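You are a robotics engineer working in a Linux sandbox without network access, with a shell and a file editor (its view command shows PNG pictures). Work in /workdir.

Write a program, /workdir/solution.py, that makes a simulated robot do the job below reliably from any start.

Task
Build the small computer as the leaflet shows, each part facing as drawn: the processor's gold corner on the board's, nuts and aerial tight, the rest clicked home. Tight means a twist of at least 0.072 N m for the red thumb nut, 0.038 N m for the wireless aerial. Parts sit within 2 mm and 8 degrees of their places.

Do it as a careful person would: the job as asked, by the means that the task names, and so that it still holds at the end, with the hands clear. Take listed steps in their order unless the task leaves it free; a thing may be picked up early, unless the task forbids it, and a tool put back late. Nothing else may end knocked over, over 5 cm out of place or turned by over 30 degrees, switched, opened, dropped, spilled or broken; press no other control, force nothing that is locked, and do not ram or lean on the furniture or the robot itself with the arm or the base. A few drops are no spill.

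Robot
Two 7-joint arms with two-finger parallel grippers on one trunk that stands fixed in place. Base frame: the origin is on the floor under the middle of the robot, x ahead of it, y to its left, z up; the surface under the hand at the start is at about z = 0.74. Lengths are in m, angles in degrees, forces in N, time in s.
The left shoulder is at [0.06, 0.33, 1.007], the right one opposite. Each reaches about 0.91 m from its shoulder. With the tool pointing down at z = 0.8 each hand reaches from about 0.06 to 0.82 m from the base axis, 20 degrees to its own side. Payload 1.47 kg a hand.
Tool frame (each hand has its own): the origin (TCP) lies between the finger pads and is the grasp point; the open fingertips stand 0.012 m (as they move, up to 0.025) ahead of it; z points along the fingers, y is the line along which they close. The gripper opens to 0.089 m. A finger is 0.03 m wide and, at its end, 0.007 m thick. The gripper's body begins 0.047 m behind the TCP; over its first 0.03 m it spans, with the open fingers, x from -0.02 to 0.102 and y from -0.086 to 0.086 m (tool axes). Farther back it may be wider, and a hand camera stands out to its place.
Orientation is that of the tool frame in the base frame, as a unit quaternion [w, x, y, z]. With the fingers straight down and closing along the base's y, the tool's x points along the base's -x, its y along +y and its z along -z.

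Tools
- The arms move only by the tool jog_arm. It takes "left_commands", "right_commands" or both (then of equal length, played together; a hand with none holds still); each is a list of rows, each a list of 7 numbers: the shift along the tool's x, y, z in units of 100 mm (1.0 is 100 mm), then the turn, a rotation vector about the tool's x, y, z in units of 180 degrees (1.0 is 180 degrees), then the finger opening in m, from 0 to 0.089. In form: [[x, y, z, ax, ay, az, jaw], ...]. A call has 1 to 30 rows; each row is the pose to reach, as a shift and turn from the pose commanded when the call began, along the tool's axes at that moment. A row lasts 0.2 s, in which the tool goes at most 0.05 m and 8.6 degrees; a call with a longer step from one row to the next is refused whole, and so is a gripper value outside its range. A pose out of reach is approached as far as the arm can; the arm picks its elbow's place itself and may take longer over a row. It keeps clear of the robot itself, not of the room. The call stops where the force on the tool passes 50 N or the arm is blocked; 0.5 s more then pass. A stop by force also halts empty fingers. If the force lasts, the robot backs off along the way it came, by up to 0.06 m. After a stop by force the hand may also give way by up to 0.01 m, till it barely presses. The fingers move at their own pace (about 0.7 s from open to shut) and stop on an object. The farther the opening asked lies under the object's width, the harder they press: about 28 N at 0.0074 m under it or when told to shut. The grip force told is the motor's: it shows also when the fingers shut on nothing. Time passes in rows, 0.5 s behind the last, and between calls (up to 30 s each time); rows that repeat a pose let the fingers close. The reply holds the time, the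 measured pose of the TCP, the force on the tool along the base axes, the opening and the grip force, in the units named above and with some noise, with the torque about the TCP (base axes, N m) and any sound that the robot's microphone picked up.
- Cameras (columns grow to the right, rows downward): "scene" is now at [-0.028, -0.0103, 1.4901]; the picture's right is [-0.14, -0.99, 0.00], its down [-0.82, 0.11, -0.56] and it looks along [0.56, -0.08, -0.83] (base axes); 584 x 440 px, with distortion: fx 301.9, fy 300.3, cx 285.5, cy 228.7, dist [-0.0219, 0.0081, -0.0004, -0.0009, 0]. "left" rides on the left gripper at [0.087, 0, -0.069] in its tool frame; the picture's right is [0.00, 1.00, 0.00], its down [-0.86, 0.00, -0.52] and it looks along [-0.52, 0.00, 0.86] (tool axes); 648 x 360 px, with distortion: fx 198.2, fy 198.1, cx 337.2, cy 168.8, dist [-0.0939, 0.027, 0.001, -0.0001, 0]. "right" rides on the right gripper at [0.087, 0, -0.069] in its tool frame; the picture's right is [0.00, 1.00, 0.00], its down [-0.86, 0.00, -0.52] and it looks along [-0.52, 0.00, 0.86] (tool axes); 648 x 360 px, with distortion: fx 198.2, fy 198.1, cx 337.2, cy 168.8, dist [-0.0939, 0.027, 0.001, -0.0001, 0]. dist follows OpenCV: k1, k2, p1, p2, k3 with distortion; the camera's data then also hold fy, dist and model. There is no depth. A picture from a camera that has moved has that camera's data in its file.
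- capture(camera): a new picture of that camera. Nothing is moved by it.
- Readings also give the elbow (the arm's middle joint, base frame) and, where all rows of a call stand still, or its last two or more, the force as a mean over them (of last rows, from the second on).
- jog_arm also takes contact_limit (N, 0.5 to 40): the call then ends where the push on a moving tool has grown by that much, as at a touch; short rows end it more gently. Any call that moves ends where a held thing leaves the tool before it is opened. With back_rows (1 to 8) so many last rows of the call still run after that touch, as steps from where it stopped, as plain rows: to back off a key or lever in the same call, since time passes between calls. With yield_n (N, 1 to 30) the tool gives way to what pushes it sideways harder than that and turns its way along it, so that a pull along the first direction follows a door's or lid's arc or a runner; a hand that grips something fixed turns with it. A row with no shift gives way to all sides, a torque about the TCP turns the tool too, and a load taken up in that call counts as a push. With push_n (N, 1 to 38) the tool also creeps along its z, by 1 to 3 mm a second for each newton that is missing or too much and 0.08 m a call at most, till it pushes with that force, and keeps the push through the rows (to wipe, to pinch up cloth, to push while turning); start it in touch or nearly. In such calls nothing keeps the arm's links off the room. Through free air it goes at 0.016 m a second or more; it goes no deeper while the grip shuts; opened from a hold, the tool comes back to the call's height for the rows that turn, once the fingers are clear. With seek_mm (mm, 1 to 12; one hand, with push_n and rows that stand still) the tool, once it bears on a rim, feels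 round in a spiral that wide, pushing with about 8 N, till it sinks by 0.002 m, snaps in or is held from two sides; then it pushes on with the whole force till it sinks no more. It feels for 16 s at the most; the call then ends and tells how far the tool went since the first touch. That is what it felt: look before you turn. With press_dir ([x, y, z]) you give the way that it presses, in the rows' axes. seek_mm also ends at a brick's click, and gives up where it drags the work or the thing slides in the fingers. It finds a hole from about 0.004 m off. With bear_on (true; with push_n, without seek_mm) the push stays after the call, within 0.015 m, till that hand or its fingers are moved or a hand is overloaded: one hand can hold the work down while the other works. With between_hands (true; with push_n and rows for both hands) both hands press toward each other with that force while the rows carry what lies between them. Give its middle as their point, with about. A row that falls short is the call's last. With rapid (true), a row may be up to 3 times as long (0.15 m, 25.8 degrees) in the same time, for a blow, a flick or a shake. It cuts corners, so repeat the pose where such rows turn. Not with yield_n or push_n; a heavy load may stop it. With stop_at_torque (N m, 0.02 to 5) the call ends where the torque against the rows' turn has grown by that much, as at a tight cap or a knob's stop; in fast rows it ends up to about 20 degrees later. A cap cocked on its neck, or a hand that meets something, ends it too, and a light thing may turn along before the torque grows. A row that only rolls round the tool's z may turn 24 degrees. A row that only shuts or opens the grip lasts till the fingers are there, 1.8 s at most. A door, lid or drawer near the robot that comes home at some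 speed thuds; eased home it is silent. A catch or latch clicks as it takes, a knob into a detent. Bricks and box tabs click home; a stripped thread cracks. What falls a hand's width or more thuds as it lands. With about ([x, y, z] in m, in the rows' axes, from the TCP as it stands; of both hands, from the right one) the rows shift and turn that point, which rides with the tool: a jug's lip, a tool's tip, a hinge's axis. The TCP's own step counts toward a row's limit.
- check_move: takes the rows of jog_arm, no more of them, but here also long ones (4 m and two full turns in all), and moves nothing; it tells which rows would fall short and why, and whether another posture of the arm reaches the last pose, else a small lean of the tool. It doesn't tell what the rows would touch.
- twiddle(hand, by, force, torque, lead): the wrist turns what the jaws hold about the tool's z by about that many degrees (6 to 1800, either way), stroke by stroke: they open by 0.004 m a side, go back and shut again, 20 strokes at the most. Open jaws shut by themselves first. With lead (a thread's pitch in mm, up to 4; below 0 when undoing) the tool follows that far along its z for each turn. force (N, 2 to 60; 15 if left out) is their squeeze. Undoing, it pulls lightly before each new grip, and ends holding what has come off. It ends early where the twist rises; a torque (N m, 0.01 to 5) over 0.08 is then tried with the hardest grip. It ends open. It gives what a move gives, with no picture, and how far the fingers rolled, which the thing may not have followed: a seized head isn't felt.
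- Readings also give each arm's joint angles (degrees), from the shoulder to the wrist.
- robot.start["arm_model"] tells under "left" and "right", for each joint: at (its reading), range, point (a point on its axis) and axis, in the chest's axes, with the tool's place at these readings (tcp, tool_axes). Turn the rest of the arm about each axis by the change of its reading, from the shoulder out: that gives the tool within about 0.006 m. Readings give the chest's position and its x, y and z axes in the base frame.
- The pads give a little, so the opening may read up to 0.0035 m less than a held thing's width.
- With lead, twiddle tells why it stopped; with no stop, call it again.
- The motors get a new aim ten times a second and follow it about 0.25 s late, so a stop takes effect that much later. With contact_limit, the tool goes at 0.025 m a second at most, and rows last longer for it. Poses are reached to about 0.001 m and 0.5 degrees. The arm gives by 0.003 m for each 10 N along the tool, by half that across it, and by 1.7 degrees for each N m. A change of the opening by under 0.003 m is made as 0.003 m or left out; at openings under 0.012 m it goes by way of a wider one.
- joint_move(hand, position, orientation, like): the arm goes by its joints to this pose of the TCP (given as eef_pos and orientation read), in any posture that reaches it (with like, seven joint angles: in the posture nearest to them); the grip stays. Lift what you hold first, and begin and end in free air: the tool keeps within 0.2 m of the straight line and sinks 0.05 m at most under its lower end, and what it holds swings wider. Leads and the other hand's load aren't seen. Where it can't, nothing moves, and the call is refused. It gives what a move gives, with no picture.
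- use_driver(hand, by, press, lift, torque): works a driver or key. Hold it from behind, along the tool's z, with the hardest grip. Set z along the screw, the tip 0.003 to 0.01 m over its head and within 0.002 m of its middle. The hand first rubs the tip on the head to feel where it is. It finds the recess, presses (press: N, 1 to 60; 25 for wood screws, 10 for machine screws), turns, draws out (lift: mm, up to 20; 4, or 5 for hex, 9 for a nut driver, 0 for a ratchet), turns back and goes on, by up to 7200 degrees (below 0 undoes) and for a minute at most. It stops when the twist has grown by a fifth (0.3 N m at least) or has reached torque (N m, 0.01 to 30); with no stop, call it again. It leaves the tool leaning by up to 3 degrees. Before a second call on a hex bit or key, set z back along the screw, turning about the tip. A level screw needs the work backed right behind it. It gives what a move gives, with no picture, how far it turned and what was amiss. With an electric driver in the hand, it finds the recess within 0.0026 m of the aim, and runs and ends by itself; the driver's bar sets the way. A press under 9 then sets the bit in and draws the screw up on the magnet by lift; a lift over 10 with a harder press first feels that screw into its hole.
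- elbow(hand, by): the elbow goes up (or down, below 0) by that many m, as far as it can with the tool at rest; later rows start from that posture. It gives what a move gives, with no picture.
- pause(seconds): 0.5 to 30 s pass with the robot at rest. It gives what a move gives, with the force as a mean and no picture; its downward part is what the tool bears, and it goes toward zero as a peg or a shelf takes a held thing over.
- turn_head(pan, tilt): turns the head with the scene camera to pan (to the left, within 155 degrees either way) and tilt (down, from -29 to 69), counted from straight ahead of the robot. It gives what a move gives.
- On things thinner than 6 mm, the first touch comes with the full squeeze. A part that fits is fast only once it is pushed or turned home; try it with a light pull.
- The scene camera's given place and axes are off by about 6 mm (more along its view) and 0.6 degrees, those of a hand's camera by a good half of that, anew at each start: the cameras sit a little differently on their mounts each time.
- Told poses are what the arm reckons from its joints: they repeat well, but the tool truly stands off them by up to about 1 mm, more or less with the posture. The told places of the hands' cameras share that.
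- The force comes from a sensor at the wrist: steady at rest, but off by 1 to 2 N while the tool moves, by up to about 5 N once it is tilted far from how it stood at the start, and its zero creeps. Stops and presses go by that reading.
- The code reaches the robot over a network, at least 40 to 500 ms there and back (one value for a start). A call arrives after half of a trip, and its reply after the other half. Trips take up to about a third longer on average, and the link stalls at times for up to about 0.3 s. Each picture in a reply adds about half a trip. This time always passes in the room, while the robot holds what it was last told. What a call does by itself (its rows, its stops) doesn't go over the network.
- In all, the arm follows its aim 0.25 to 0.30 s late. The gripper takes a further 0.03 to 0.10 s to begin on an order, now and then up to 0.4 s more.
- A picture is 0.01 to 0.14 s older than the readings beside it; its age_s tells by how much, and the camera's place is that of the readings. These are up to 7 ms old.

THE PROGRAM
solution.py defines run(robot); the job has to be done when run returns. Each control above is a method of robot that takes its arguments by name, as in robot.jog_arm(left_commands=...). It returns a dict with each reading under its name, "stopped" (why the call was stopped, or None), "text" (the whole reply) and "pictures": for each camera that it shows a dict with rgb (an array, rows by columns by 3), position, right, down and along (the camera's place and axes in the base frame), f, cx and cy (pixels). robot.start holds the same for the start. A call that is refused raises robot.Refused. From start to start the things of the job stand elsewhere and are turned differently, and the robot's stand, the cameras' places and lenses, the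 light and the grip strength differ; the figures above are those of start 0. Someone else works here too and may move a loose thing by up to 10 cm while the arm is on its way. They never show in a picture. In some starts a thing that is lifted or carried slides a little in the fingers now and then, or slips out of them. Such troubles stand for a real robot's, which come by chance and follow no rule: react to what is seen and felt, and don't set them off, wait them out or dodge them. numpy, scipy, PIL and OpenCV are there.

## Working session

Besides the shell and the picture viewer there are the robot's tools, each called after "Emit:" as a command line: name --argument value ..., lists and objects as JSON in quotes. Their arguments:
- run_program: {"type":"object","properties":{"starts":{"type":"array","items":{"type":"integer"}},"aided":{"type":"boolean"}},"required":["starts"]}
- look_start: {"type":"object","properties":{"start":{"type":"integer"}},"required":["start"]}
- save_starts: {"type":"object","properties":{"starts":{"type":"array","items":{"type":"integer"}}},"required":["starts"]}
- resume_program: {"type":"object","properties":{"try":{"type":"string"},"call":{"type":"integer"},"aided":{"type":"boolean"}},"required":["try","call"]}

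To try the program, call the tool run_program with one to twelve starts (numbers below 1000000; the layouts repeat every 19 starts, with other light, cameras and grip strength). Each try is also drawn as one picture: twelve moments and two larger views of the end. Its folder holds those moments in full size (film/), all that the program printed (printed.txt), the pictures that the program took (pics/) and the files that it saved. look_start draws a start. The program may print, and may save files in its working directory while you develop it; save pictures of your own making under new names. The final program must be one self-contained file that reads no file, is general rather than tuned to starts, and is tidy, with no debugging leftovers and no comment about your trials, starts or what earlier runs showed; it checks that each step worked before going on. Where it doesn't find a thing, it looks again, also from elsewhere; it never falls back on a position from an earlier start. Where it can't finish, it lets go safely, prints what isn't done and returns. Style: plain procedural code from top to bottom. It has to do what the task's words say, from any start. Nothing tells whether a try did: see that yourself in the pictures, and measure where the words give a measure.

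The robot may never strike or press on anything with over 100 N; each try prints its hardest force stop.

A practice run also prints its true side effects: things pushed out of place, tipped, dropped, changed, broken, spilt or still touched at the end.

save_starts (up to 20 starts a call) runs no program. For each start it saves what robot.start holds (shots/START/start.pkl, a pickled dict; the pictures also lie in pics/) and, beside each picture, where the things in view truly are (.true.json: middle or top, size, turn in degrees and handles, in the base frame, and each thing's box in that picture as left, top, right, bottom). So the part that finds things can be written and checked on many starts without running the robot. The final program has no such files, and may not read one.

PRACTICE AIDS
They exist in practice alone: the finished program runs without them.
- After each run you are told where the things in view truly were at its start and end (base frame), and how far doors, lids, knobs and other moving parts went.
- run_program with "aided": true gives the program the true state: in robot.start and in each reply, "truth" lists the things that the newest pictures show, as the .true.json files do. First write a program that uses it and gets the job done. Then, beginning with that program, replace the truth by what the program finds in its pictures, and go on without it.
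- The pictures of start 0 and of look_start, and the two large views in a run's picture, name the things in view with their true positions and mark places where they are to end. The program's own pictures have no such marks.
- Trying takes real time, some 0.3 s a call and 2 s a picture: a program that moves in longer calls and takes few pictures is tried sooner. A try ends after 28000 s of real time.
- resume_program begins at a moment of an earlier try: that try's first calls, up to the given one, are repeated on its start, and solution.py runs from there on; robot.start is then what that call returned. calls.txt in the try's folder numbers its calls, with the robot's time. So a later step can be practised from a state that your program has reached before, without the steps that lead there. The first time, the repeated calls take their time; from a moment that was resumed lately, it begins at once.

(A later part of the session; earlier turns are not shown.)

```bash
cd /workdir && ls && ls src dev && wc -l src/*.py && cat src/f_world.py
```

```text
dev
pics
runs
shots
solution.py
src
start0
dev:
at.py
base0.py
c1.py
c2.py
cal.pkl
cal0.py
cases.pkl
cd.py
closes.py
devlog.py
dk.py
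dr.py
e1.py
e2.py
e3.py
e4.py
e5.py
e6.py
ed.py
elb.py
f1.py
f2.py
f3.py
f4.py
fm.py
ft.py
g.py
hb.py
hs.py
hs2.py
joints.py
jt.py
k1.py
lf.py
lg.sh
lint.py
m1.py
m2.py
m3.py
mc.py
meas.py
mem.py
mk.py
n_find.py
nb.py
p1.py
p2.py
p3.py
p4.py
p5.py
reach.py
room.py
rt.py
s1.py
s2.py
s3.py
sf.py
sg.py
show.py
slips.py
solution_run030.py
src_v1
steps.sh
t1.py
t2.py
t3.py
tr.py
x1.py
x2.py
x3.py
x4.py
x5.py
x6.py
xa.py

src:
a_geometry.py
b_models.py
c_fit.py
d_find.py
e_motion.py
f_world.py
g_pick.py
h_job.py
   193 src/a_geometry.py
   133 src/b_models.py
   231 src/c_fit.py
   270 src/d_find.py
   198 src/e_motion.py
   406 src/f_world.py
   431 src/g_pick.py
   292 src/h_job.py
  2154 total


# ---------------------------------------------------------------- going about among the things on the table

CAMERA_AND_WRIST = [box(20, 110, -17, 17, -130, -56), box(-60, 60, -60, 60, -310, -160)]


def kind_of(name):
    return name.rstrip(" 1234")


def shape_of(name):
    return SHAPES[kind_of(name)]


def things_but(job, *names):
    """The shapes and poses of all known things but the named ones."""
    return [(shape_of(name), pose) for name, pose in job["poses"].items() if name not in names]


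def things_round(job, name, pose, distance=130):
    """The other things that lie near a part at a pose."""
    return [thing for thing in things_but(job, name) if clearance(shape_of(name)[:1], pose, [thing]) < distance]


def forget(job, name):
    job["last seen"][name] = middle_of(shape_of(name), job["poses"].pop(name))
    job["rides on"].pop(name, None)


def other_hand(job, hand):
    return job["hands"][hand is job["hands"][0]]


def hand_shape(hand, opening):
    """The gripper with its camera and what it holds, in the tool's frame."""
    if hand["holds"]:
        return gripper_shape(hand["width"]) + CAMERA_AND_WRIST + placed(shape_of(hand["holds"]), hand["load"])
    return gripper_shape(opening) + gripper_shape(hand["width"]) + CAMERA_AND_WRIST


def still_holds(job, hand):
    """Notes where the hand's load is, or where it was lost."""
    name = hand["holds"]
    if name:
        job["poses"][name] = hand["pose"] @ hand["load"]
        if not is_gripping(hand):
            log("LOST", name)  # DEV
            hand["holds"] = None
            forget(job, name)
    return hand["holds"] is not None


def to_edge(job, points):
    """How far inside the table's edge each point lies."""
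    return (job["table"]["limits"] - points @ job["table"]["normals"].T)[:, :4].min(1)


def low_way(job, hand, goals, opening):
    """Way points over the straight lines through some goals, as low as the things there allow.

    An empty hand keeps its height, and a loaded one follows what lies below it.
    """
    shape, others = hand_shape(hand, opening), things_but(job, hand["holds"], other_hand(job, hand)["holds"])
    floor, room = (30, 12) if kind_of(hand["holds"] or "") in (*RINGS, "processor") else (50, 25)
    way, heights = np.array([hand["aim"], *lines_through(hand, goals, 25)]), []
    for pose in way:
        pose = shift(z=TABLE + floor - bottom_of(shape, pose)) @ pose
        for thing in others:
            while pose[2, 3] < TABLE + 400 and clearance(shape, pose, [thing]) < room:
                pose = shift(z=room / 3) @ pose
        heights.append(pose[2, 3])
    distances = length(way[:, None, :2, 3] - way[:, :2, 3])
    heights = (heights - (0.8 if hand["holds"] else 0) * np.maximum(distances - 25, 0)).max(1)
    heights += np.linspace(*np.maximum(way[:, 2, 3] - heights, 0)[[0, -1]], len(way))
    return [at_height(pose, height) for pose, height in zip(way, heights)]


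def route(job, hand, goal, opening):
    """Way points from over the hand to over the goal. A load goes round tall things and keeps off the table's edge."""
    start = hand["aim"]
    if apart(at_height(start, 0), at_height(goal, 0)) < 4:
        return [start, goal]
    ways, (x, y) = [low_way(job, hand, [goal], opening)], (goal - start)[:2, 3]
    if not hand["holds"] or length([x, y]) < 80:
        return ways[0]

    def risk(way):
        loads = np.array([middle_of(shape_of(hand["holds"]), pose @ hand["load"]) for pose in way])
        falls = loads[:, 2] - TABLE + 20
        reach = sum(reach_cost(hand, pose) for pose in way)
        return sum(falls / 100 + 3 * np.exp(-to_edge(job, loads) / falls)) + reach / 10
    halfway = at_height(ways[0][len(ways[0]) // 2], start[2, 3])
    ways += [low_way(job, hand, [shift(-bow * y, bow * x) @ halfway, goal], opening) for bow in (-0.4, -0.2, 0.2, 0.4)]
    return min(ways, key=risk)


def travel(job, hand, goal, opening=WIDE_OPEN):
    """Goes up, across and down to the goal; an empty hand opens on the way. Tells whether it got there."""
    start, *way = route(job, hand, goal, opening)
    arrived = start[2, 3] < hand["aim"][2, 3] + 1 or move(hand, start)
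    if not hand["holds"]:
        hand["opening"] = min(opening, WIDE_OPEN)
    arrived = arrived and cruise(hand, way)
    if length((hand["pose"] - goal)[:2, 3]) < 30 and (is_gripping(hand) or not hand["holds"]):
        arrived = move(hand, goal, step=15, rest=1, contact_limit=8)
    still_holds(job, hand)
    return arrived


def twisted(hand):
    """Whether the upper arm or the forearm has rolled far from its easy posture."""
    return abs(hand["joints"][2]) > 40 or abs(hand["joints"][4]) > 220 - tilt(hand["pose"])


def park(job, hand):
    """Takes the hand out of the way and untwists its arm."""
    goal = pointing([400, 480 * hand["side"], TABLE + 290], 180 * hand["side"])
    if length((hand["pose"] - goal)[:3, 3]) > 20:
        travel(job, hand, goal)
    off = length((hand["pose"] - goal)[:3, 3])
    if (twisted(hand) or off > 20) and off < 200 and hand["pose"][2, 3] > TABLE + 220:
        orientation = np.roll(Rotation.from_matrix(goal[:3, :3]).as_quat(), 1)
        with contextlib.suppress(hand["robot"].Refused):
            note_readings(hand, hand["robot"].joint_move(hand=hand["name"], position=(goal[:3, 3] / 1000).tolist(),
                                                         orientation=orientation.tolist(), like=EASY_POSTURE))
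        log("untwisted", hand["joints"])  # DEV


def make_ready(job, hand):
    park(job, other_hand(job, hand))
    if twisted(hand) and not hand["holds"]:
        park(job, hand)


def survey(job, hand, offset):
    """Views that look nearly straight down on the hand's half of the table."""
    make_ready(job, hand)
    views = []
    for x, y in [(380, 360), (560, 360), (560, 100), (330, 100)]:
        place = [x + offset, hand["side"] * (y + 2 * offset), TABLE + 310]
        travel(job, hand, pointing(place, 90 * hand["side"]) @ turn(y=20))
        views.append(take_view(hand))
    return views


def view_from(job, hand, tool):
    """A view from a tool pose, or from higher up and farther from the leaflet where it's tight."""
    while clearance(hand_shape(hand, WIDE_OPEN), tool, things_but(job, hand["holds"])) < 30:
        tool = shift(-7 * (tool[0, 3] > 480), 0, 7) @ tool
    travel(job, hand, tool)
    return take_view(hand)


def views_round(job, place, height):
    """Views of a place from four sides, with the nearer tool at a height over the table."""
    hand = job["hands"][int(place[1] < 0)]
    make_ready(job, hand)
    out = (place - hand["shoulder"])[:2]
    point = np.r_[hand["shoulder"][:2] + unit(out) * np.clip(length(out), 270, 640), TABLE + height]
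    point[1] = np.clip(point[1], 110 - hand["table end"], hand["table end"] - 110)
    yaws = easiest_yaw(hand, point) + np.array([-135, -45, 45, 135])
    backward = wrist_angles(hand, hand["pose"])[0] > yaws.mean()
    return [view_from(job, hand, pointing(point, yaw)) for yaw in (yaws[::-1] if backward else yaws)]


# ---------------------------------------------------------------- keeping track of the things

LOOSE = ["processor", "graphics card", "fan", "heat sink",
         *[f"{kind} {n}" for kind in ("nut", "spacer") for n in "1234"]]
PARTS = [*LOOSE, *IN_HOLDER, "board"]

# The merits from which a sighting is believed at once, believed when it repeats, and believed for want of a better.
SURE, LIKELY, PROBABLE = 2.2, 1.7, 1.1


def resting_poses(kind):
    rests, step, span = RESTS[kind]
    return [shift(z=TABLE) @ turn(z=yaw) @ rest for rest in rests for yaw in range(0, span, step)]


def best_fit(job, name, pose, views, span):
    """How a thing that lies within a span of a pose fits the views best, as (merit, pose)."""
    kind = kind_of(name)
    others, middle = things_round(job, name, pose), shift(*middle_of(SHAPES[kind], pose))
    shape = placed(SHAPES[kind], inverse(middle) @ pose)
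    spins = kind in ROUND and not 10 < tilt(pose) < 170
    turns = [0] if spins else range(-6, 7, 3)
    propped = kind == "graphics card" or (kind in ("heat sink", "fan") and clearance(SHAPES[kind], pose, others) < 1)
    rise, lean = (3, 4) if propped and name not in job["last seen"] else (0.4, 0.1)
    found = search(shape, [middle @ turn(z=yaw) for yaw in turns], views, lattice(1, span, span, 0), others)
    found, edges = refine(shape, found, views, [3, 3, rise, lean, lean, 0.01 if spins else 4], others, 1.5)
    colours = likeness(shape, found, views, others)
    log("fit", name, to_six(inverse(middle) @ found), "edges %.2f colours %.2f" % (edges, colours))  # DEV
    return edges + colours, found @ inverse(middle) @ pose


def nearest_views(views, pose, count):
    return sorted(views, key=lambda view: length((view["pose"] - pose)[:2, 3]))[:count]


def find_fixtures(job, views):
    """Notes the table, the leaflet, the board on its stand and the holder with its parts."""
    chart = new_chart(views, 6)
    job["table"] = table_in(chart)
    for hand in job["hands"]:
        hand["table end"] = max(hand["side"] * job["table"]["corners"][:, 1])
    feet = [pose for pose, _ in spot(chart, LOOKS["leaflet"], resting_poses("leaflet"), 40)]
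    pose = search(SHAPES["leaflet"], feet, views, lattice(3, 9, 9, 0))
    job["poses"]["leaflet"], _ = refine(SHAPES["leaflet"], pose, views, [5, 5, 0.3, 1, 0.1, 2], reach=4)
    for name, riders in [("board", {"stand": np.eye(4)}), ("holder", IN_HOLDER)]:
        pose, score = spot(chart, LOOKS.get(name, SHAPES[name]), resting_poses(name))[0]
        if score > 0.5:
            _, job["poses"][name] = best_fit(job, name, pose, nearest_views(views, pose, 4), 7)
            job["poses"].update({rider: job["poses"][name] @ place for rider, place in riders.items()})


def find_loose(job, views):
    """Notes those of the loose parts that the views show in their usual rest."""
    for kind, names in itertools.groupby(LOOSE, kind_of):
        found = []
        for pose, score in spot(new_chart(views, 3, things_but(job, "holder")), SHAPES[kind], resting_poses(kind), 10):
            merit, pose = best_fit(job, kind, pose, nearest_views(views, pose, 4), 5)
            if kind not in ROUND or clearance(SHAPES[kind], pose, things_but(job, "leaflet")) > -1.5:
                found.append((merit + score, pose))
        for name in names:
            merit, pose = max(found, key=first, default=(0, None))
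            if merit > 1.5:
                log("spot", name, pose[:2, 3], "%.2f" % merit)  # DEV
                found = [other for other in found if length((other[1] - pose)[:2, 3]) > 12]
                job["poses"][name] = pose
        log("spot", "next", 0, "%.2f" % max(found, key=first, default=[0])[0])  # DEV
        if kind == "processor" and kind in job["poses"]:
            job["poses"]["pedestal"] = job["poses"][kind]


def calibrate(job, hand):
    """Learns how the hand's camera truly sits, from views all round the frame."""
    make_ready(job, hand)
    middle, views = job["poses"]["frame"][:3, 3], []
    for yaw, lean, height in [(-120, 0, 120), (-60, 25, 150), (0, 0, 100), (60, 25, 150), (120, 0, 75)]:
        yaw = easiest_yaw(hand, middle) + yaw * hand["side"]
        travel(job, hand, pointing(middle + [0, 0, height], yaw) @ turn(y=lean))
        views.append(take_view(hand))
    mount = MOUNT @ from_six(np.median([to_six(inverse(view["reading"] @ MOUNT) @ view["told"]) for view in views], 0))
    error, pose, edges = camera_error(SHAPES["frame"], job["poses"]["frame"], views)
    log("calibrated", hand["name"], to_six(error), to_six(pose), edges, mount[:3, 3])  # DEV
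    if edges > 0.7:
        hand["camera"].update(error=error, mount=mount)
        job["poses"]["frame"] = pose
    return edges > 0.7


def take_stock(job, offset):
    """Looks over the table, calibrates both hand cameras and notes where things are. Tells whether that worked."""
    views = []
    for hand in job["hands"]:
        views += survey(job, hand, offset)
        hand["camera"]["gains"] = hand["camera"]["gains"] * colour_balance(views[-4:])
    renew(views)
    frame, score = spot(new_chart(views, 6), SHAPES["frame"], resting_poses("frame"))[0]
    log("frame", to_six(frame), score)  # DEV
    job["poses"], job["rides on"] = {"frame": frame}, dict.fromkeys(IN_HOLDER, "holder")
    if score < 0.4 or not all(calibrate(job, hand) for hand in job["hands"][::-1]):
        return False
    renew(views)
    find_fixtures(job, views)
    find_loose(job, views)
    return "board" in job["poses"] and "holder" in job["poses"]


def group_of(job, base):
    """The frame or the holder with the parts that ride on it."""
    return [base, *[name for name, under in job["rides on"].items() if under == base]]


def shape_of_group(job, names):
    back = inverse(job["poses"][names[0]])
    return [solid for name in names for solid in placed(shape_of(name), back @ job["poses"][name])]


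def carry_group(job, base, motion):
    for name in group_of(job, base):
        job["poses"][name] = motion @ job["poses"][name]


def fit_group(job, base, views):
    """Fits the frame or the holder, with what rides on it, to the views. Tells whether it is there."""
    names, pose = group_of(job, base), job["poses"][base]
    fitted = [name for name in names if base == "holder" or name in ("frame", "board")]
    shape = shape_of_group(job, fitted)
    others = [thing for thing in things_but(job, *fitted) if clearance(shape[:1], pose, [thing]) < 150]
    level = shift(*pose[:2, 3], TABLE) @ turn(z=heading(pose)) @ RESTS[base][0][0]
    turned = [level @ turn(z=yaw) for yaw in range(-4, 5, 2)]
    found = search(shape, turned, views, lattice(1, 10, 10, 1) * [1, 1, 2], others)
    found, edges = refine(shape, found, views, [3, 3, 0.6, 0.2, 0.2, 2], others, 1.5)
    log("group", base, to_six(inverse(level) @ found), "edges %.2f" % edges)  # DEV
    if edges > 0.5:
        carry_group(job, base, found @ inverse(pose))
    return edges > 0.5


def find_group_again(job, base):
    """Looks for the frame or the holder round its noted place. Tells whether it was found."""
    pose = job["poses"][base]
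    views = views_round(job, pose[:3, 3], 200)
    if fit_group(job, base, views):
        return True
    chart = new_chart(views, 6, middle=pose[:2, 3], span=(300, 300))
    motion = spot(chart, shape_of_group(job, group_of(job, base)), resting_poses(base))[0][0] @ inverse(pose)
    carry_group(job, base, motion)
    if fit_group(job, base, views):
        return True
    carry_group(job, base, inverse(motion))
    return False


def sightings(job, name, views, place, spans):
    """Where the views may show a part within each span round a place, as (merit, pose), best first."""
    rng, others, centring = job["chance"], things_but(job), shift(*-middle_of(shape_of(name)))
    known = [job["table"], *[dict(solid, material="any") if thing == "leaflet" else solid
                             for thing, pose in job["poses"].items() for solid in placed(shape_of(thing), pose)]]
    views, found = [with_evidence(view, known) for view in views], []
    for span in spans:
        spots = rng.uniform([-span, -span, 0], [span, span, 1], (100000 + span ** 2, 3))
        spots = np.c_[spots[:, :2] + place[:2], TABLE + 110 * spots[:, 2] ** 1.5]
        for _, pose in found if span > 100 else ():
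            spots = spots[length(spots - middle_of(shape_of(name), pose)) > 40]
        merit, pose = hunt(placed(shape_of(name), centring), views, spots, others, rng)
        log("sighted", name, span, "%.2f" % merit, pose[:3, 3], "tilt %.0f" % tilt(pose))  # DEV
        found.append((merit, pose @ centring))
        if merit > SURE:
            break
    return sorted(found, key=first, reverse=True)


def look_closely(job, name, place):
    """The best sighting of a part near a place, from views that keep clear of it however it stands."""
    height = 45 + (50 if name == "board" else np.ptp(corners_of(shape_of(name)), axis=0).max())
    for _ in range(2):
        merit, pose = sightings(job, name, views_round(job, place, height), place, (25, 50, 100))[0]
        if merit < PROBABLE or length((middle_of(shape_of(name), pose) - place)[:2]) < 30:
            break
        place = middle_of(shape_of(name), pose)
    return merit, pose


def places_to_look(job, name):
    """Where a part may be: where it was last seen, then what wide views show round there, then anywhere."""
    if name in job["last seen"]:
        place = job["last seen"][name]
        yield place
        for merit, pose in sightings(job, name, views_round(job, place, 200), place, (130, 250, 250)):
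            if merit > PROBABLE:
                yield middle_of(shape_of(name), pose)
    views = [view for hand in job["hands"] for view in survey(job, hand, job["chance"].uniform(-20, 30))]
    for merit, pose in sightings(job, name, views, job["table"]["middle"], (650, 650, 650)):
        if merit > PROBABLE:
            yield middle_of(shape_of(name), pose)


def settled(name, pose):
    """A sighted pose, with a spacer's ends swapped if need be, set level on the table where it nearly is."""
    shape = shape_of(name)
    middle = shift(*middle_of(shape))
    if kind_of(name) == "spacer" and tilt(pose) > 90:
        pose = pose @ middle @ turn(x=180) @ inverse(middle)
    if tilt(pose) < 3 and bottom_of(shape, pose) < TABLE + 1.5:
        pose = shift(*middle_of(shape, pose)) @ turn(z=heading(pose)) @ inverse(middle)
    gap = bottom_of(shape, pose) - TABLE
    return shift(z=-gap) @ pose if gap < 1.5 else pose


def in_its_slot(job, name, pose):
    """Whether a part sighted at a pose has fallen back into its slot of the holder."""
    if name not in IN_HOLDER:
        return False
    off = inverse(job["poses"]["holder"] @ IN_HOLDER[name]) @ pose
    upright = tilt(off) < 2 if name == "aerial" else tilt(off) < 15 and abs(heading(off)) < 7
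    return upright and length(middle_of(shape_of(name), off) - middle_of(shape_of(name))) < 4


def note_found(job, name, pose):
    if in_its_slot(job, name, pose):
        job["poses"][name], job["rides on"][name] = job["poses"]["holder"] @ IN_HOLDER[name], "holder"
        job["last seen"].pop(name, None)
    else:
        job["poses"][name], job["last seen"][name] = settled(name, pose), middle_of(shape_of(name), pose)


def look_again(job, name):
    """Looks for a part whose place isn't known. Tells whether it was found."""
    found, spots = [(PROBABLE, None)], []
    for place in places_to_look(job, name):
        merit, pose = look_closely(job, name, place)
        merit += in_its_slot(job, name, pose)
        found.append((merit, pose))
        middle = middle_of(shape_of(name), pose)
        if merit > SURE or (merit > LIKELY and any(length(middle - other) < 3 for other in spots)):
            break
        if merit > LIKELY:
            spots.append(middle)
    _, pose = max(found, key=first)
    if pose is not None:
        note_found(job, name, pose)
    return pose is not None
```

```bash
cd /workdir && cat src/g_pick.py
```

```text
# ---------------------------------------------------------------- choosing grips

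# A grip holds the tool's pose in the part's frame, the width of the part there and how shaky the hold is.
# Costs have no unit: 1 is a slight awkwardness, and HOPELESS is not worth a try.
HOPELESS = 90
FINGER_ROOMS = (5.0, 2.2)


def fitting_grips(kind):
    """The grips with which a part is fitted."""
    return [{"tool": pointing(tips, yaw + flip) @ shift(slide, 0, -tip_depth(width)), "width": width,
             "shaky": shaky + abs(slide) / 3, "use": "fitting"}
            for tips, yaws, width, shaky in GRIPS[kind] for yaw in yaws for flip in (0, 180)
            for slide in ((0, -9, 9) if kind == "spacer" else (0,))]


def pinch_lines(kind, pose):
    """The places where a part can be pinched along a nearly level line, as upright tool poses with the widths."""
    level = np.degrees(np.arctan2(pose[2, 1], pose[2, 0]))
    for (point, axis, width), flip in itertools.product(PINCHES[kind], (1, -1)):
        for spin in level + np.arange(0, 180, 30) if kind in ROUND and axis < 2 else [0]:
            across = flip * (pose @ turn(z=spin))[:3, axis]
            if abs(across[2]) < (0.3 if kind in ROUND else 0.72):
                upright, sideways = shift(*apply(pose, point)), unit(np.cross([0, 0, 1], across))
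                upright[:3, :3] = np.c_[sideways, across, np.cross(sideways, across)]
                yield upright, width


def pinching_grips(kind, pose, others):
    """Other grips for a part as it lies, each as deep as what is under the part allows."""
    leans, slides, things = (0, -12, 12, -25, 25, -40, 40), (0, -9, 9, -12, 12), [(SHAPES[kind], pose), *others]
    for (upright, width), lean, slide in itertools.product(pinch_lines(kind, pose), leans, slides):
        fingers = gripper_shape(width + 2)
        for depth in (7, 5.5, 4.3, 3, 1.7):
            tool = upright @ turn(y=lean) @ shift(slide, 0, depth - tip_depth(width))
            if bottom_of(fingers, tool) > TABLE + depth / 5 - 0.2 and clearance(fingers, tool, things) > 0.3:
                shaky = (abs(slide) / 9) ** 3 + 9 / depth + (slide / depth) ** 2 / 2
                yield {"tool": inverse(pose) @ tool, "width": width, "shaky": shaky, "use": "pinch"}
                break


def straddle(kind, slab, axes, others):
    """The deepest free place, if any, for fingers astride a slab of points: their tips, depth and the span between."""
    for depth in (35, 25, 16, 10, 6, 3.5):
        tip = slab[:, 2].min() + depth
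        between = slab[slab[:, 2] < tip + 1]
        low, high = between[between[:, 1].argmin()], between[between[:, 1].argmax()]
        width, tips = high[1] - low[1], axes @ shift(0, (low[1] + high[1]) / 2, tip)
        finger = [box(-14, 14, 5.5 * (kind in RINGS), width / 2 + 8, -30, tip_depth(width / 2) - tip_depth(width))]
        swept = finger + placed(finger, turn(z=180))
        if 1 < width < 80 and bottom_of(swept, tips) > TABLE and clearance(swept, tips, others) > 0:
            yield tips, depth, high - low
            return


def rough_grips(kind, pose, others):
    """Grips that only straddle some of a part, which then shifts as the fingers shut."""
    points = apply(pose, samples_of(SHAPES[kind], 500)["points"])
    for yaw, lean in itertools.product(range(0, 180, 15), [(0, 0), (25, 0), (-25, 0), (0, 25), (0, -25)]):
        axes = pointing(points.mean(0), yaw) @ turn(*lean)
        local = apply(inverse(axes), points)
        for slide in np.linspace(local[:, 0].min() - 5, local[:, 0].max() + 5, 7):
            slab = local[abs(local[:, 0] - slide) < 16]
            for tips, depth, span in straddle(kind, slab, axes @ shift(slide), others):
                squirts = kind in RINGS and (abs(slide) > 12 or (inverse(axes) @ tips)[2, 3] < 1)
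                shaky = 44 + 30 / depth - 14 * unit(span)[1] + 15 * squirts
                for flip in (0, 180):
                    tool = inverse(pose) @ tips @ turn(z=flip) @ shift(z=-tip_depth(span[1]))
                    yield {"tool": tool, "width": round(span[1]), "shaky": shaky, "use": "rough"}


@functools.lru_cache(maxsize=64)
def open_hand(width, room):
    """All that a hand takes up while it shuts on a width from some room on either side."""
    return gripper_shape(min(width + 2 * room, WIDE_OPEN)) + gripper_shape(width)[2::5] + CAMERA_AND_WRIST


def crowding(tool, width, others):
    """How awkwardly close the open hand comes to the table and other things, and the best room for its fingers."""
    costs = []
    for room in FINGER_ROOMS:
        shape = open_hand(width, room)
        gaps = [clearance(shape, tool, [thing]) for thing in others]
        cost = sum(max(12 - gap, 0) / 3 + 5 * max(1.5 - gap, 0) + 15 * max(-gap, 0) for gap in gaps)
        costs.append((cost + 20 * max(TABLE - bottom_of(shape, tool), 0) + FINGER_ROOMS[0] - room, room))
        if min(gaps, default=9) > 1.5:
            break
    return min(costs)


def cheapest(options, rest):
    """Among (cost, option) pairs, the cheapest as completed by a slow function that adds the rest of the cost."""
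    best = (HOPELESS, None)
    for cost, option in sorted(options, key=first):
        if cost < best[0]:
            more, completed = rest(option, best[0] - cost)
            best = min(best, (cost + more, completed), key=first)
    return best


def seat_turns(name):
    return range(0, 360, 20) if kind_of(name) in ROUND else (0, 180) if name == "heat sink" else (0,)


def fitting_costs(job, name, seat, grip):
    """For each hand, how awkward it is to fit the part with this grip."""
    seated = job["poses"]["frame"] @ seat
    tools = [seated @ turn(z=yaw) @ grip["tool"] for yaw in seat_turns(name)]
    tight = 0
    if kind_of(name) not in ROUND:
        tight, _ = crowding(shift(z=5) @ tools[0], grip["width"] - 3, things_round(job, name, seated))
    return [min(tight, 25) + min(reach_cost(hand, tool) for tool in tools) for hand in job["hands"]]


def setting_down(name, grip):
    """How little is gained by setting a part down from this grip, and the tool's lean with which it's done best."""
    kind, options = kind_of(name), []
    for lean in range(-70, 71, 5):
        tool = DOWN @ turn(y=lean)
        part = tool @ inverse(grip["tool"])
        fall = max(bottom_of(SHAPES[kind], part) - bottom_of(open_hand(grip["width"], 4), tool) + 0.5, 0)
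        askew = abs(wrap(tilt(part), 180 if kind == "spacer" else 360))
        work_left = 8 + askew / 8 + 10 * (askew > 25) if kind in STURDY else 35
        options.append((abs(lean) / 15 + 3 * fall + work_left, lean))
    return min(options)


def meeting_pose(giver, held, taken, place):
    """The pose of a part that changes hands, in which each tool leans in from its own side."""
    left = unit(giver["side"] * (taken[:3, 2] - held[:3, 2]) + 1e-6)
    up = square_to(-held[:3, 2] - taken[:3, 2] - 0.05 * held[:3, 0], left)
    pose = shift(*place)
    pose[:3, :3] = np.cross(left, up), left, up
    return pose @ shift(*-(held + taken)[:3, 3] / 2)


def handing_over(job, giver, grip, takings, limit):
    """Of the other hand's (cost, grip) pairs, the best one to pass a part to from a grip, with the whole cost."""
    def reach(taken):
        meeting = meeting_pose(giver, grip["tool"], taken["tool"], (430, 0, TABLE + 150))
        return reach_cost(giver, meeting @ grip["tool"]) + reach_cost(other_hand(job, giver), meeting @ taken["tool"])

    def tightness(taken, _):
        high = shift(z=2 * TABLE)
        giving = (open_hand(grip["width"], 4), high @ grip["tool"])
        return crowding(high @ taken["tool"], taken["width"], [giving])[0], taken
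    options = [(cost + taken["shaky"] + reach(taken), taken) for cost, taken in takings]
    return cheapest([option for option in options if option[0] < limit], tightness)


def plan_pick(job, name, seat):
    """The best way to take a part, if there is one: the hand, its grip and opening, and what comes next."""
    kind, pose = kind_of(name), job["poses"][name]
    others, fittings = things_round(job, name, pose, 220), fitting_grips(kind)
    costs = np.array([fitting_costs(job, name, seat, grip) for grip in fittings]).T

    def options(grips, costs):
        for hand, hand_costs in zip(job["hands"], costs):
            for grip, cost in zip(grips, hand_costs):
                tool = pose @ grip["tool"]
                failures = sum(np.exp(-apart(tool, tried) / 12) for by, tried in job["failed"] if by == hand["name"])
                way = apart(hand["pose"], tool) / 400
                yield cost + grip["shaky"] + reach_cost(hand, tool) + 15 * failures + way, {"hand": hand, "grip": grip}

    def rest(plan, limit):
        hand, grip = plan["hand"], plan["grip"]
        cost, room = crowding(pose @ grip["tool"], grip["width"], others)
        more, next_grip = 0, None
        if grip["use"] == "rough":
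            gap = clearance(gripper_shape(grip["width"] + 2 * room), grip["tool"], [(SHAPES[kind], shift())])
            more = 20 * max(0.5 - gap, 0)
        if grip["use"] == "pinch" and cost < limit:
            more = setting_down(name, grip)[0]
            if kind not in RINGS:
                takings = zip(costs[int(hand is job["hands"][0])], fittings)
                handover = handing_over(job, hand, grip, takings, min(more, limit - cost + 8))
                more, next_grip = min((more, None), handover, key=first)
            more -= 8
        return cost + more, dict(plan, opening=grip["width"] + 2 * room, next_grip=next_grip)
    best = cheapest(options(fittings, costs), rest)
    for limit, more_grips in [(14, pinching_grips), (40, rough_grips)]:
        if best[0] > limit + costs.min():
            grips = list(more_grips(kind, pose, things_round(job, name, pose, 25)))
            best = min(best, cheapest(options(grips, np.full((2, len(grips)), 8 + costs.min())), rest), key=first)
    log("plan", name, *([best[1]["hand"]["name"], "cost %.1f" % best[0], best[1]["grip"]["width"], best[1]["opening"], wrist_angles(best[1]["hand"], pose @ best[1]["grip"]["tool"]), best[1]["grip"]["tool"][:3, 3], "handover" if best[1]["next_grip"] else best[1]["grip"]["use"]] if best[1] else ["NONE"]))  # DEV
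    return best[1]


# ---------------------------------------------------------------- picking up and putting down


def turn_fan_as_drawn(job, view):
    """Notes which of its four sides the fan turns where, by its seven blades."""
    angles = np.radians(np.arange(0, 360, 3))
    ring = np.vstack([np.c_[radius * np.cos(angles), radius * np.sin(angles), 0 * angles + 11] for radius in (14, 17)])
    colour = sample(view["image"], pixels_of(view, apply(job["poses"]["fan"], ring))[None])[0]
    phase = np.degrees(np.angle((colour[:, 2] - colour[:, 0]) @ np.exp(7j * np.tile(angles, 2)))) / 7
    yaw = min((0, 90, 180, 270), key=lambda yaw: abs(wrap(phase - yaw - 1.3, 360 / 7)))
    log("fan phase", phase, yaw, wrap(phase - yaw - 1.3, 360 / 7))  # DEV
    job["poses"]["fan"] = job["poses"]["fan"] @ turn(z=yaw)


def hover_over(job, name, grip):
    """The tool pose short of a grip from which the camera sees the part before the fingers."""
    depth = tip_depth(grip["width"]) - bottom_of(shape_of(name), inverse(grip["tool"]))
    return job["poses"][name] @ grip["tool"] @ shift(z=-depth - 22)


def close_on(job, hand, name, grip):
    """Moves from the hover onto the part and shuts the fingers, or else draws back. Tells whether they hold it."""
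    goal, hover, opening = job["poses"][name] @ grip["tool"], hover_over(job, name, grip), hand["opening"]
    move(hand, hover @ shift(z=12), goal, step=5, rest=1, contact_limit=5)
    miss = to_six(inverse(hand["pose"]) @ goal)
    if length(miss) < 2.5:
        set_opening(hand, 0 if grip["use"] == "rough" else grip["width"] - 12)
        log("closed", name, hand["width"], grip["width"], miss, hand["force"])  # DEV
        if is_gripping(hand) and (grip["use"] == "rough" or -4 < hand["width"] - grip["width"] < 2):
            load = from_six(miss * [1, 0, 1, 0, 1, 0]) @ inverse(grip["tool"])
            hand.update(holds=name, load=load, held_width=hand["width"])
            job["rides on"].pop(name, None)
            return True
        set_opening(hand, max(opening, hand["width"] + 4))
    log("MISSED", name, miss)  # DEV
    job["failed"].append((hand["name"], goal))
    move(hand, hand["aim"] @ shift(z=-length((hover - hand["aim"])[:3, 3])), step=10)
    return False


def look_before_taking(job, hand, name):
    """Corrects a part's pose by a view from the hover. Tells whether the part is there."""
    view = take_view(hand)
    if name in job["rides on"]:
        return fit_group(job, "holder", [view])
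    merit, pose = best_fit(job, name, job["poses"][name], [view], 6)
    disputed = name == job["just found"] and length((pose - job["poses"][name])[:3, 3]) > 3
    if merit > (1.6 if disputed else 0.9):
        job["poses"][name] = pose
    if name == "fan" and tilt(pose) < 30:
        turn_fan_as_drawn(job, view)
    return merit > 0.9


def take_hold(job, name, seat):
    """Goes to a part whose place is noted, looks at it closely and grips it. Gives the plan by which it did, if any."""
    for _ in range(8):
        plan, before = plan_pick(job, name, seat), job["poses"][name]
        if not plan:
            break
        hand, hover, goal = plan["hand"], hover_over(job, name, plan["grip"]), before @ plan["grip"]["tool"]
        make_ready(job, hand)
        way = route(job, hand, hover, plan["opening"])
        if not reaches(hand, way[0], way[-1], hover, goal):
            job["failed"] += [(hand["name"], goal @ turn(z=roll)) for roll in range(0, 360, 15)]
            continue
        travel(job, hand, hover, plan["opening"])
        if not look_before_taking(job, hand, name) and name != job["just found"]:
            if name in job["rides on"] and find_group_again(job, "holder"):
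                job["just found"] = name
                continue
            break
        change = to_six(inverse(goal) @ job["poses"][name] @ plan["grip"]["tool"])
        if length(change[:3]) < 4 and length(change[3:]) < 10:
            if close_on(job, hand, name, plan["grip"]):
                return plan
            break
    forget(job, name)
    return None


def way_out(job, name):
    """The sideways shift after which a part that is caught under something is best raised."""
    pose = job["poses"][name]
    others = things_round(job, name, pose, 40)

    def overlap(step):
        return -sum(min(clearance(shape_of(name), shift(*step[:2], z) @ pose, others), 1) for z in (1, 8, 16, 28))
    return shift(*min(lattice(6, 24, 24, 0), key=lambda step: overlap(step) + length(step) / 12))


def lift(job, hand):
    """Raises the held part, or lets go of a stray one that stays caught on something. Tells whether it came along."""
    name, start = hand["holds"], hand["aim"]
    care = {"contact_limit": 7 if name == "board" else 4} if name in job["last seen"] else {}
    if not move(hand, shift(z=30) @ start, step=10, **care) and care and still_holds(job, hand):
        move(hand, shift(z=1) @ start, step=5, rest=1)
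        aside = way_out(job, name) @ hand["aim"]
        log("CAUGHT", name, (aside - hand["aim"])[:3, 3])  # DEV
        if not move(hand, aside, shift(z=30) @ aside, step=5, **care) and still_holds(job, hand):
            log("STUCK", name)  # DEV
            job["failed"].append((hand["name"], start))
            let_go(hand, 45)
            forget(job, name)
    return still_holds(job, hand)


def let_go(hand, rise):
    """Opens the fingers and draws back."""
    relax(hand)
    hand["holds"] = None
    set_opening(hand, hand["held_width"] + 8)
    move(hand, hand["aim"] @ shift(z=-rise), step=15, rest=1)


def put_down(job, hand):
    """Sets the held part down on a clear part of the table, as upright as the grip allows."""
    name = hand["holds"]
    shape, others = shape_of(name), things_but(job, name)
    _, lean = setting_down(name, {"tool": inverse(hand["load"]), "width": hand["held_width"]})
    options = []
    for yaw in range(0, 360, 30):
        tool = pointing([0, 0, 0], yaw) @ turn(y=lean)
        tool = shift(*-middle_of(shape, tool @ hand["load"])[:2], -bottom_of(shape, tool @ hand["load"])) @ tool
        for place in lattice(30, 240, 540, 0) + [480, 0, TABLE]:
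            goal = shift(*place) @ tool
            margin = to_edge(job, corners_of(shape[:1], goal @ hand["load"])).min()
            reach = reach_cost(hand, goal) + reach_cost(hand, pointing(place, easiest_yaw(hand, place)))
            options.append((reach + max(130 - margin, 0) ** 2 / 900 + apart(hand["pose"], goal) / 150, goal))

    def tightness(goal, limit):
        gap = clearance(shape[:1], goal @ hand["load"], others)
        cost = max(45 - gap, 0) / 5 + 3 * max(8 - gap, 0)
        return cost + (crowding(goal, hand["held_width"], others)[0] if cost < limit else 0), goal
    for _ in range(6):
        cost, goal = cheapest(options, tightness)
        way = [] if goal is None else low_way(job, hand, [goal], 0)
        if not way or reaches(hand, way[0], way[-1], goal):
            break
        options = [option for option in options if apart(goal, option[1]) > 70]
    if goal is None:
        goal = shift(z=TABLE - bottom_of(shape, job["poses"][name])) @ hand["pose"]
    log("put down", name, "cost %.1f" % cost, goal[:3, 3], wrist_angles(hand, goal))  # DEV
    travel(job, hand, shift(z=12) @ goal)
    if hand["holds"]:
        move(hand, shift(z=-15) @ goal, step=2, contact_limit=2.5)
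    if still_holds(job, hand):
        let_go(hand, 45)
        forget(job, name)


def slip_in(view, hand, tool, others=()):
    """How the part that a hand at a tool pose holds has slid about its pads, as a view shows, and the support."""
    name, pads = hand["holds"], shift(z=tip_depth(hand["width"]) - 8)
    shape, start = placed(shape_of(name), inverse(pads) @ hand["load"]), tool @ pads
    leeway, tilts = [2, 0.3, 3, 0.3, 3, 0.3], lattice(3, 0, 18)
    if name == "board":
        leeway, tilts = [2, 1, 3, 3, 3, 1], np.r_[lattice(1.5, 9, 0), lattice(1.5, 0, 9)]
    found, edges = refine(shape, start, [view], leeway, others)
    slides = lattice(1, 9, 0, 30)
    slides = slides[(slides[:, 2] > -10) & (slides[:, 2] < max(8 - bottom_of(shape, shift()), 10))] @ tool[:3, :3].T
    far = search(shape, [start @ turn(*angles) for angles in tilts], [view], slides, others)
    far, far_edges = refine(shape, far, [view], leeway, others, 1.5)
    log("load", name, to_six(inverse(start) @ found), "edges %.2f" % edges, to_six(inverse(start) @ far), "edges %.2f" % far_edges)  # DEV
    if far_edges > edges + 0.1:
        found, edges = far, far_edges
    return to_six(inverse(start) @ found), edges


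def note_slip(job, hand, slip):
    pads = shift(z=tip_depth(hand["width"]) - 8)
    hand["load"] = pads @ from_six(slip) @ inverse(pads) @ hand["load"]
    job["poses"][hand["holds"]] = hand["pose"] @ hand["load"]


def inspect_load(job, hand):
    """Shows the held part to the other hand's camera and notes how it sits. Tells whether it can be fitted so.

    It is shown from two opposite sides, so that the errors of the arms cancel.
    """
    looker, side, others = other_hand(job, hand), hand["side"], things_but(job, hand["holds"])
    depth = middle_of(shape_of(hand["holds"]), hand["load"])[2]
    shown = [pointing([400, 0, TABLE + depth + 90], side * yaw) for yaw in (15, 195)]
    looking = pointing([400, -side * 130, TABLE + 110], 90 * side) @ turn(y=-30)
    while min(*[clearance(hand_shape(hand, 0), tool, others) for tool in shown],
              clearance(hand_shape(looker, WIDE_OPEN), looking, others)) < 30:
        *shown, looking = (shift(z=10) @ tool for tool in (*shown, looking))
    slips, agreed = [], False
    for tool in shown * 2:
        if agreed or not (travel(job, hand, tool) and travel(job, looker, looking) and still_holds(job, hand)):
            break
        slip, edges = slip_in(take_view(looker), hand, hand["pose"], [(gripper_shape(hand["width"]), hand["pose"])])
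        slips = [*slips[-1:], slip] if edges > 0.35 else []
        agreed = len(slips) == 2 and length((slips[1] - slips[0]) / [5, 3, 2.5, 3, 3, 3]) < 1
    park(job, looker)
    if not agreed or not still_holds(job, hand):
        return False
    log("inspected", np.mean(slips, 0), slips[1] - slips[0])  # DEV
    note_slip(job, hand, np.mean(slips, 0))
    return tilt(hand["load"]) > 165


def take_from(job, giver, taker, grip):
    """Grips the part that the other hand holds out. Tells whether that worked."""
    name = giver["holds"]
    view = take_view(giver)
    note_slip(job, giver, slip_in(view, giver, view["tool"])[0])
    travel(job, taker, hover_over(job, name, grip), grip["width"] + 15)
    if not still_holds(job, giver):
        return False
    view, pose = take_view(taker), job["poses"][name]
    gripper = [solid if k % 5 == 2 else faint(solid) for k, solid in enumerate(gripper_shape(giver["width"]))]
    shape = shape_of(name) + placed(gripper, inverse(giver["load"]))
    found, _ = refine(shape, search(shape, [pose], [view], lattice(1, 3, 3, 3)), [view], [2, 2, 2, 0.4, 0.4, 0.4])
    log("meeting", to_six(inverse(pose) @ found), _)  # DEV
    job["poses"][name] = found
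    return close_on(job, taker, name, grip)


def change_hands(job, giver, grip):
    """Passes the held part to the other hand over a clear place. Gives that hand if it holds the part."""
    name, taker = giver["holds"], other_hand(job, giver)
    held, taken, others = inverse(giver["load"]), grip["tool"], things_but(job, name)

    def tightness(pose, _):
        room = clearance(shape_of(name), at_height(pose, TABLE), others)
        return (max(80 - room, 0) / 20 + crowding(shift(z=-40) @ pose @ held, giver["held_width"], others)[0]
                + crowding(shift(z=-40) @ pose @ taken, grip["width"], others)[0]), pose
    meetings = [meeting_pose(giver, held, taken, place) for place in lattice(60, 120, 240, 60) + [430, 0, TABLE + 190]]
    costs = [reach_cost(giver, pose @ held) + reach_cost(taker, pose @ taken) + (pose[2, 3] - TABLE) / 30
             for pose in meetings]
    _, meeting = cheapest(zip(costs, meetings), tightness)
    if meeting is None or not travel(job, giver, meeting @ held):
        return None
    if not any(giver["holds"] and take_from(job, giver, taker, grip) for _ in range(2)):
        move(taker, taker["aim"] @ shift(z=-60))
        park(job, taker)
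        return None
    let_go(giver, 70)
    park(job, giver)
    return taker if still_holds(job, taker) else None
```

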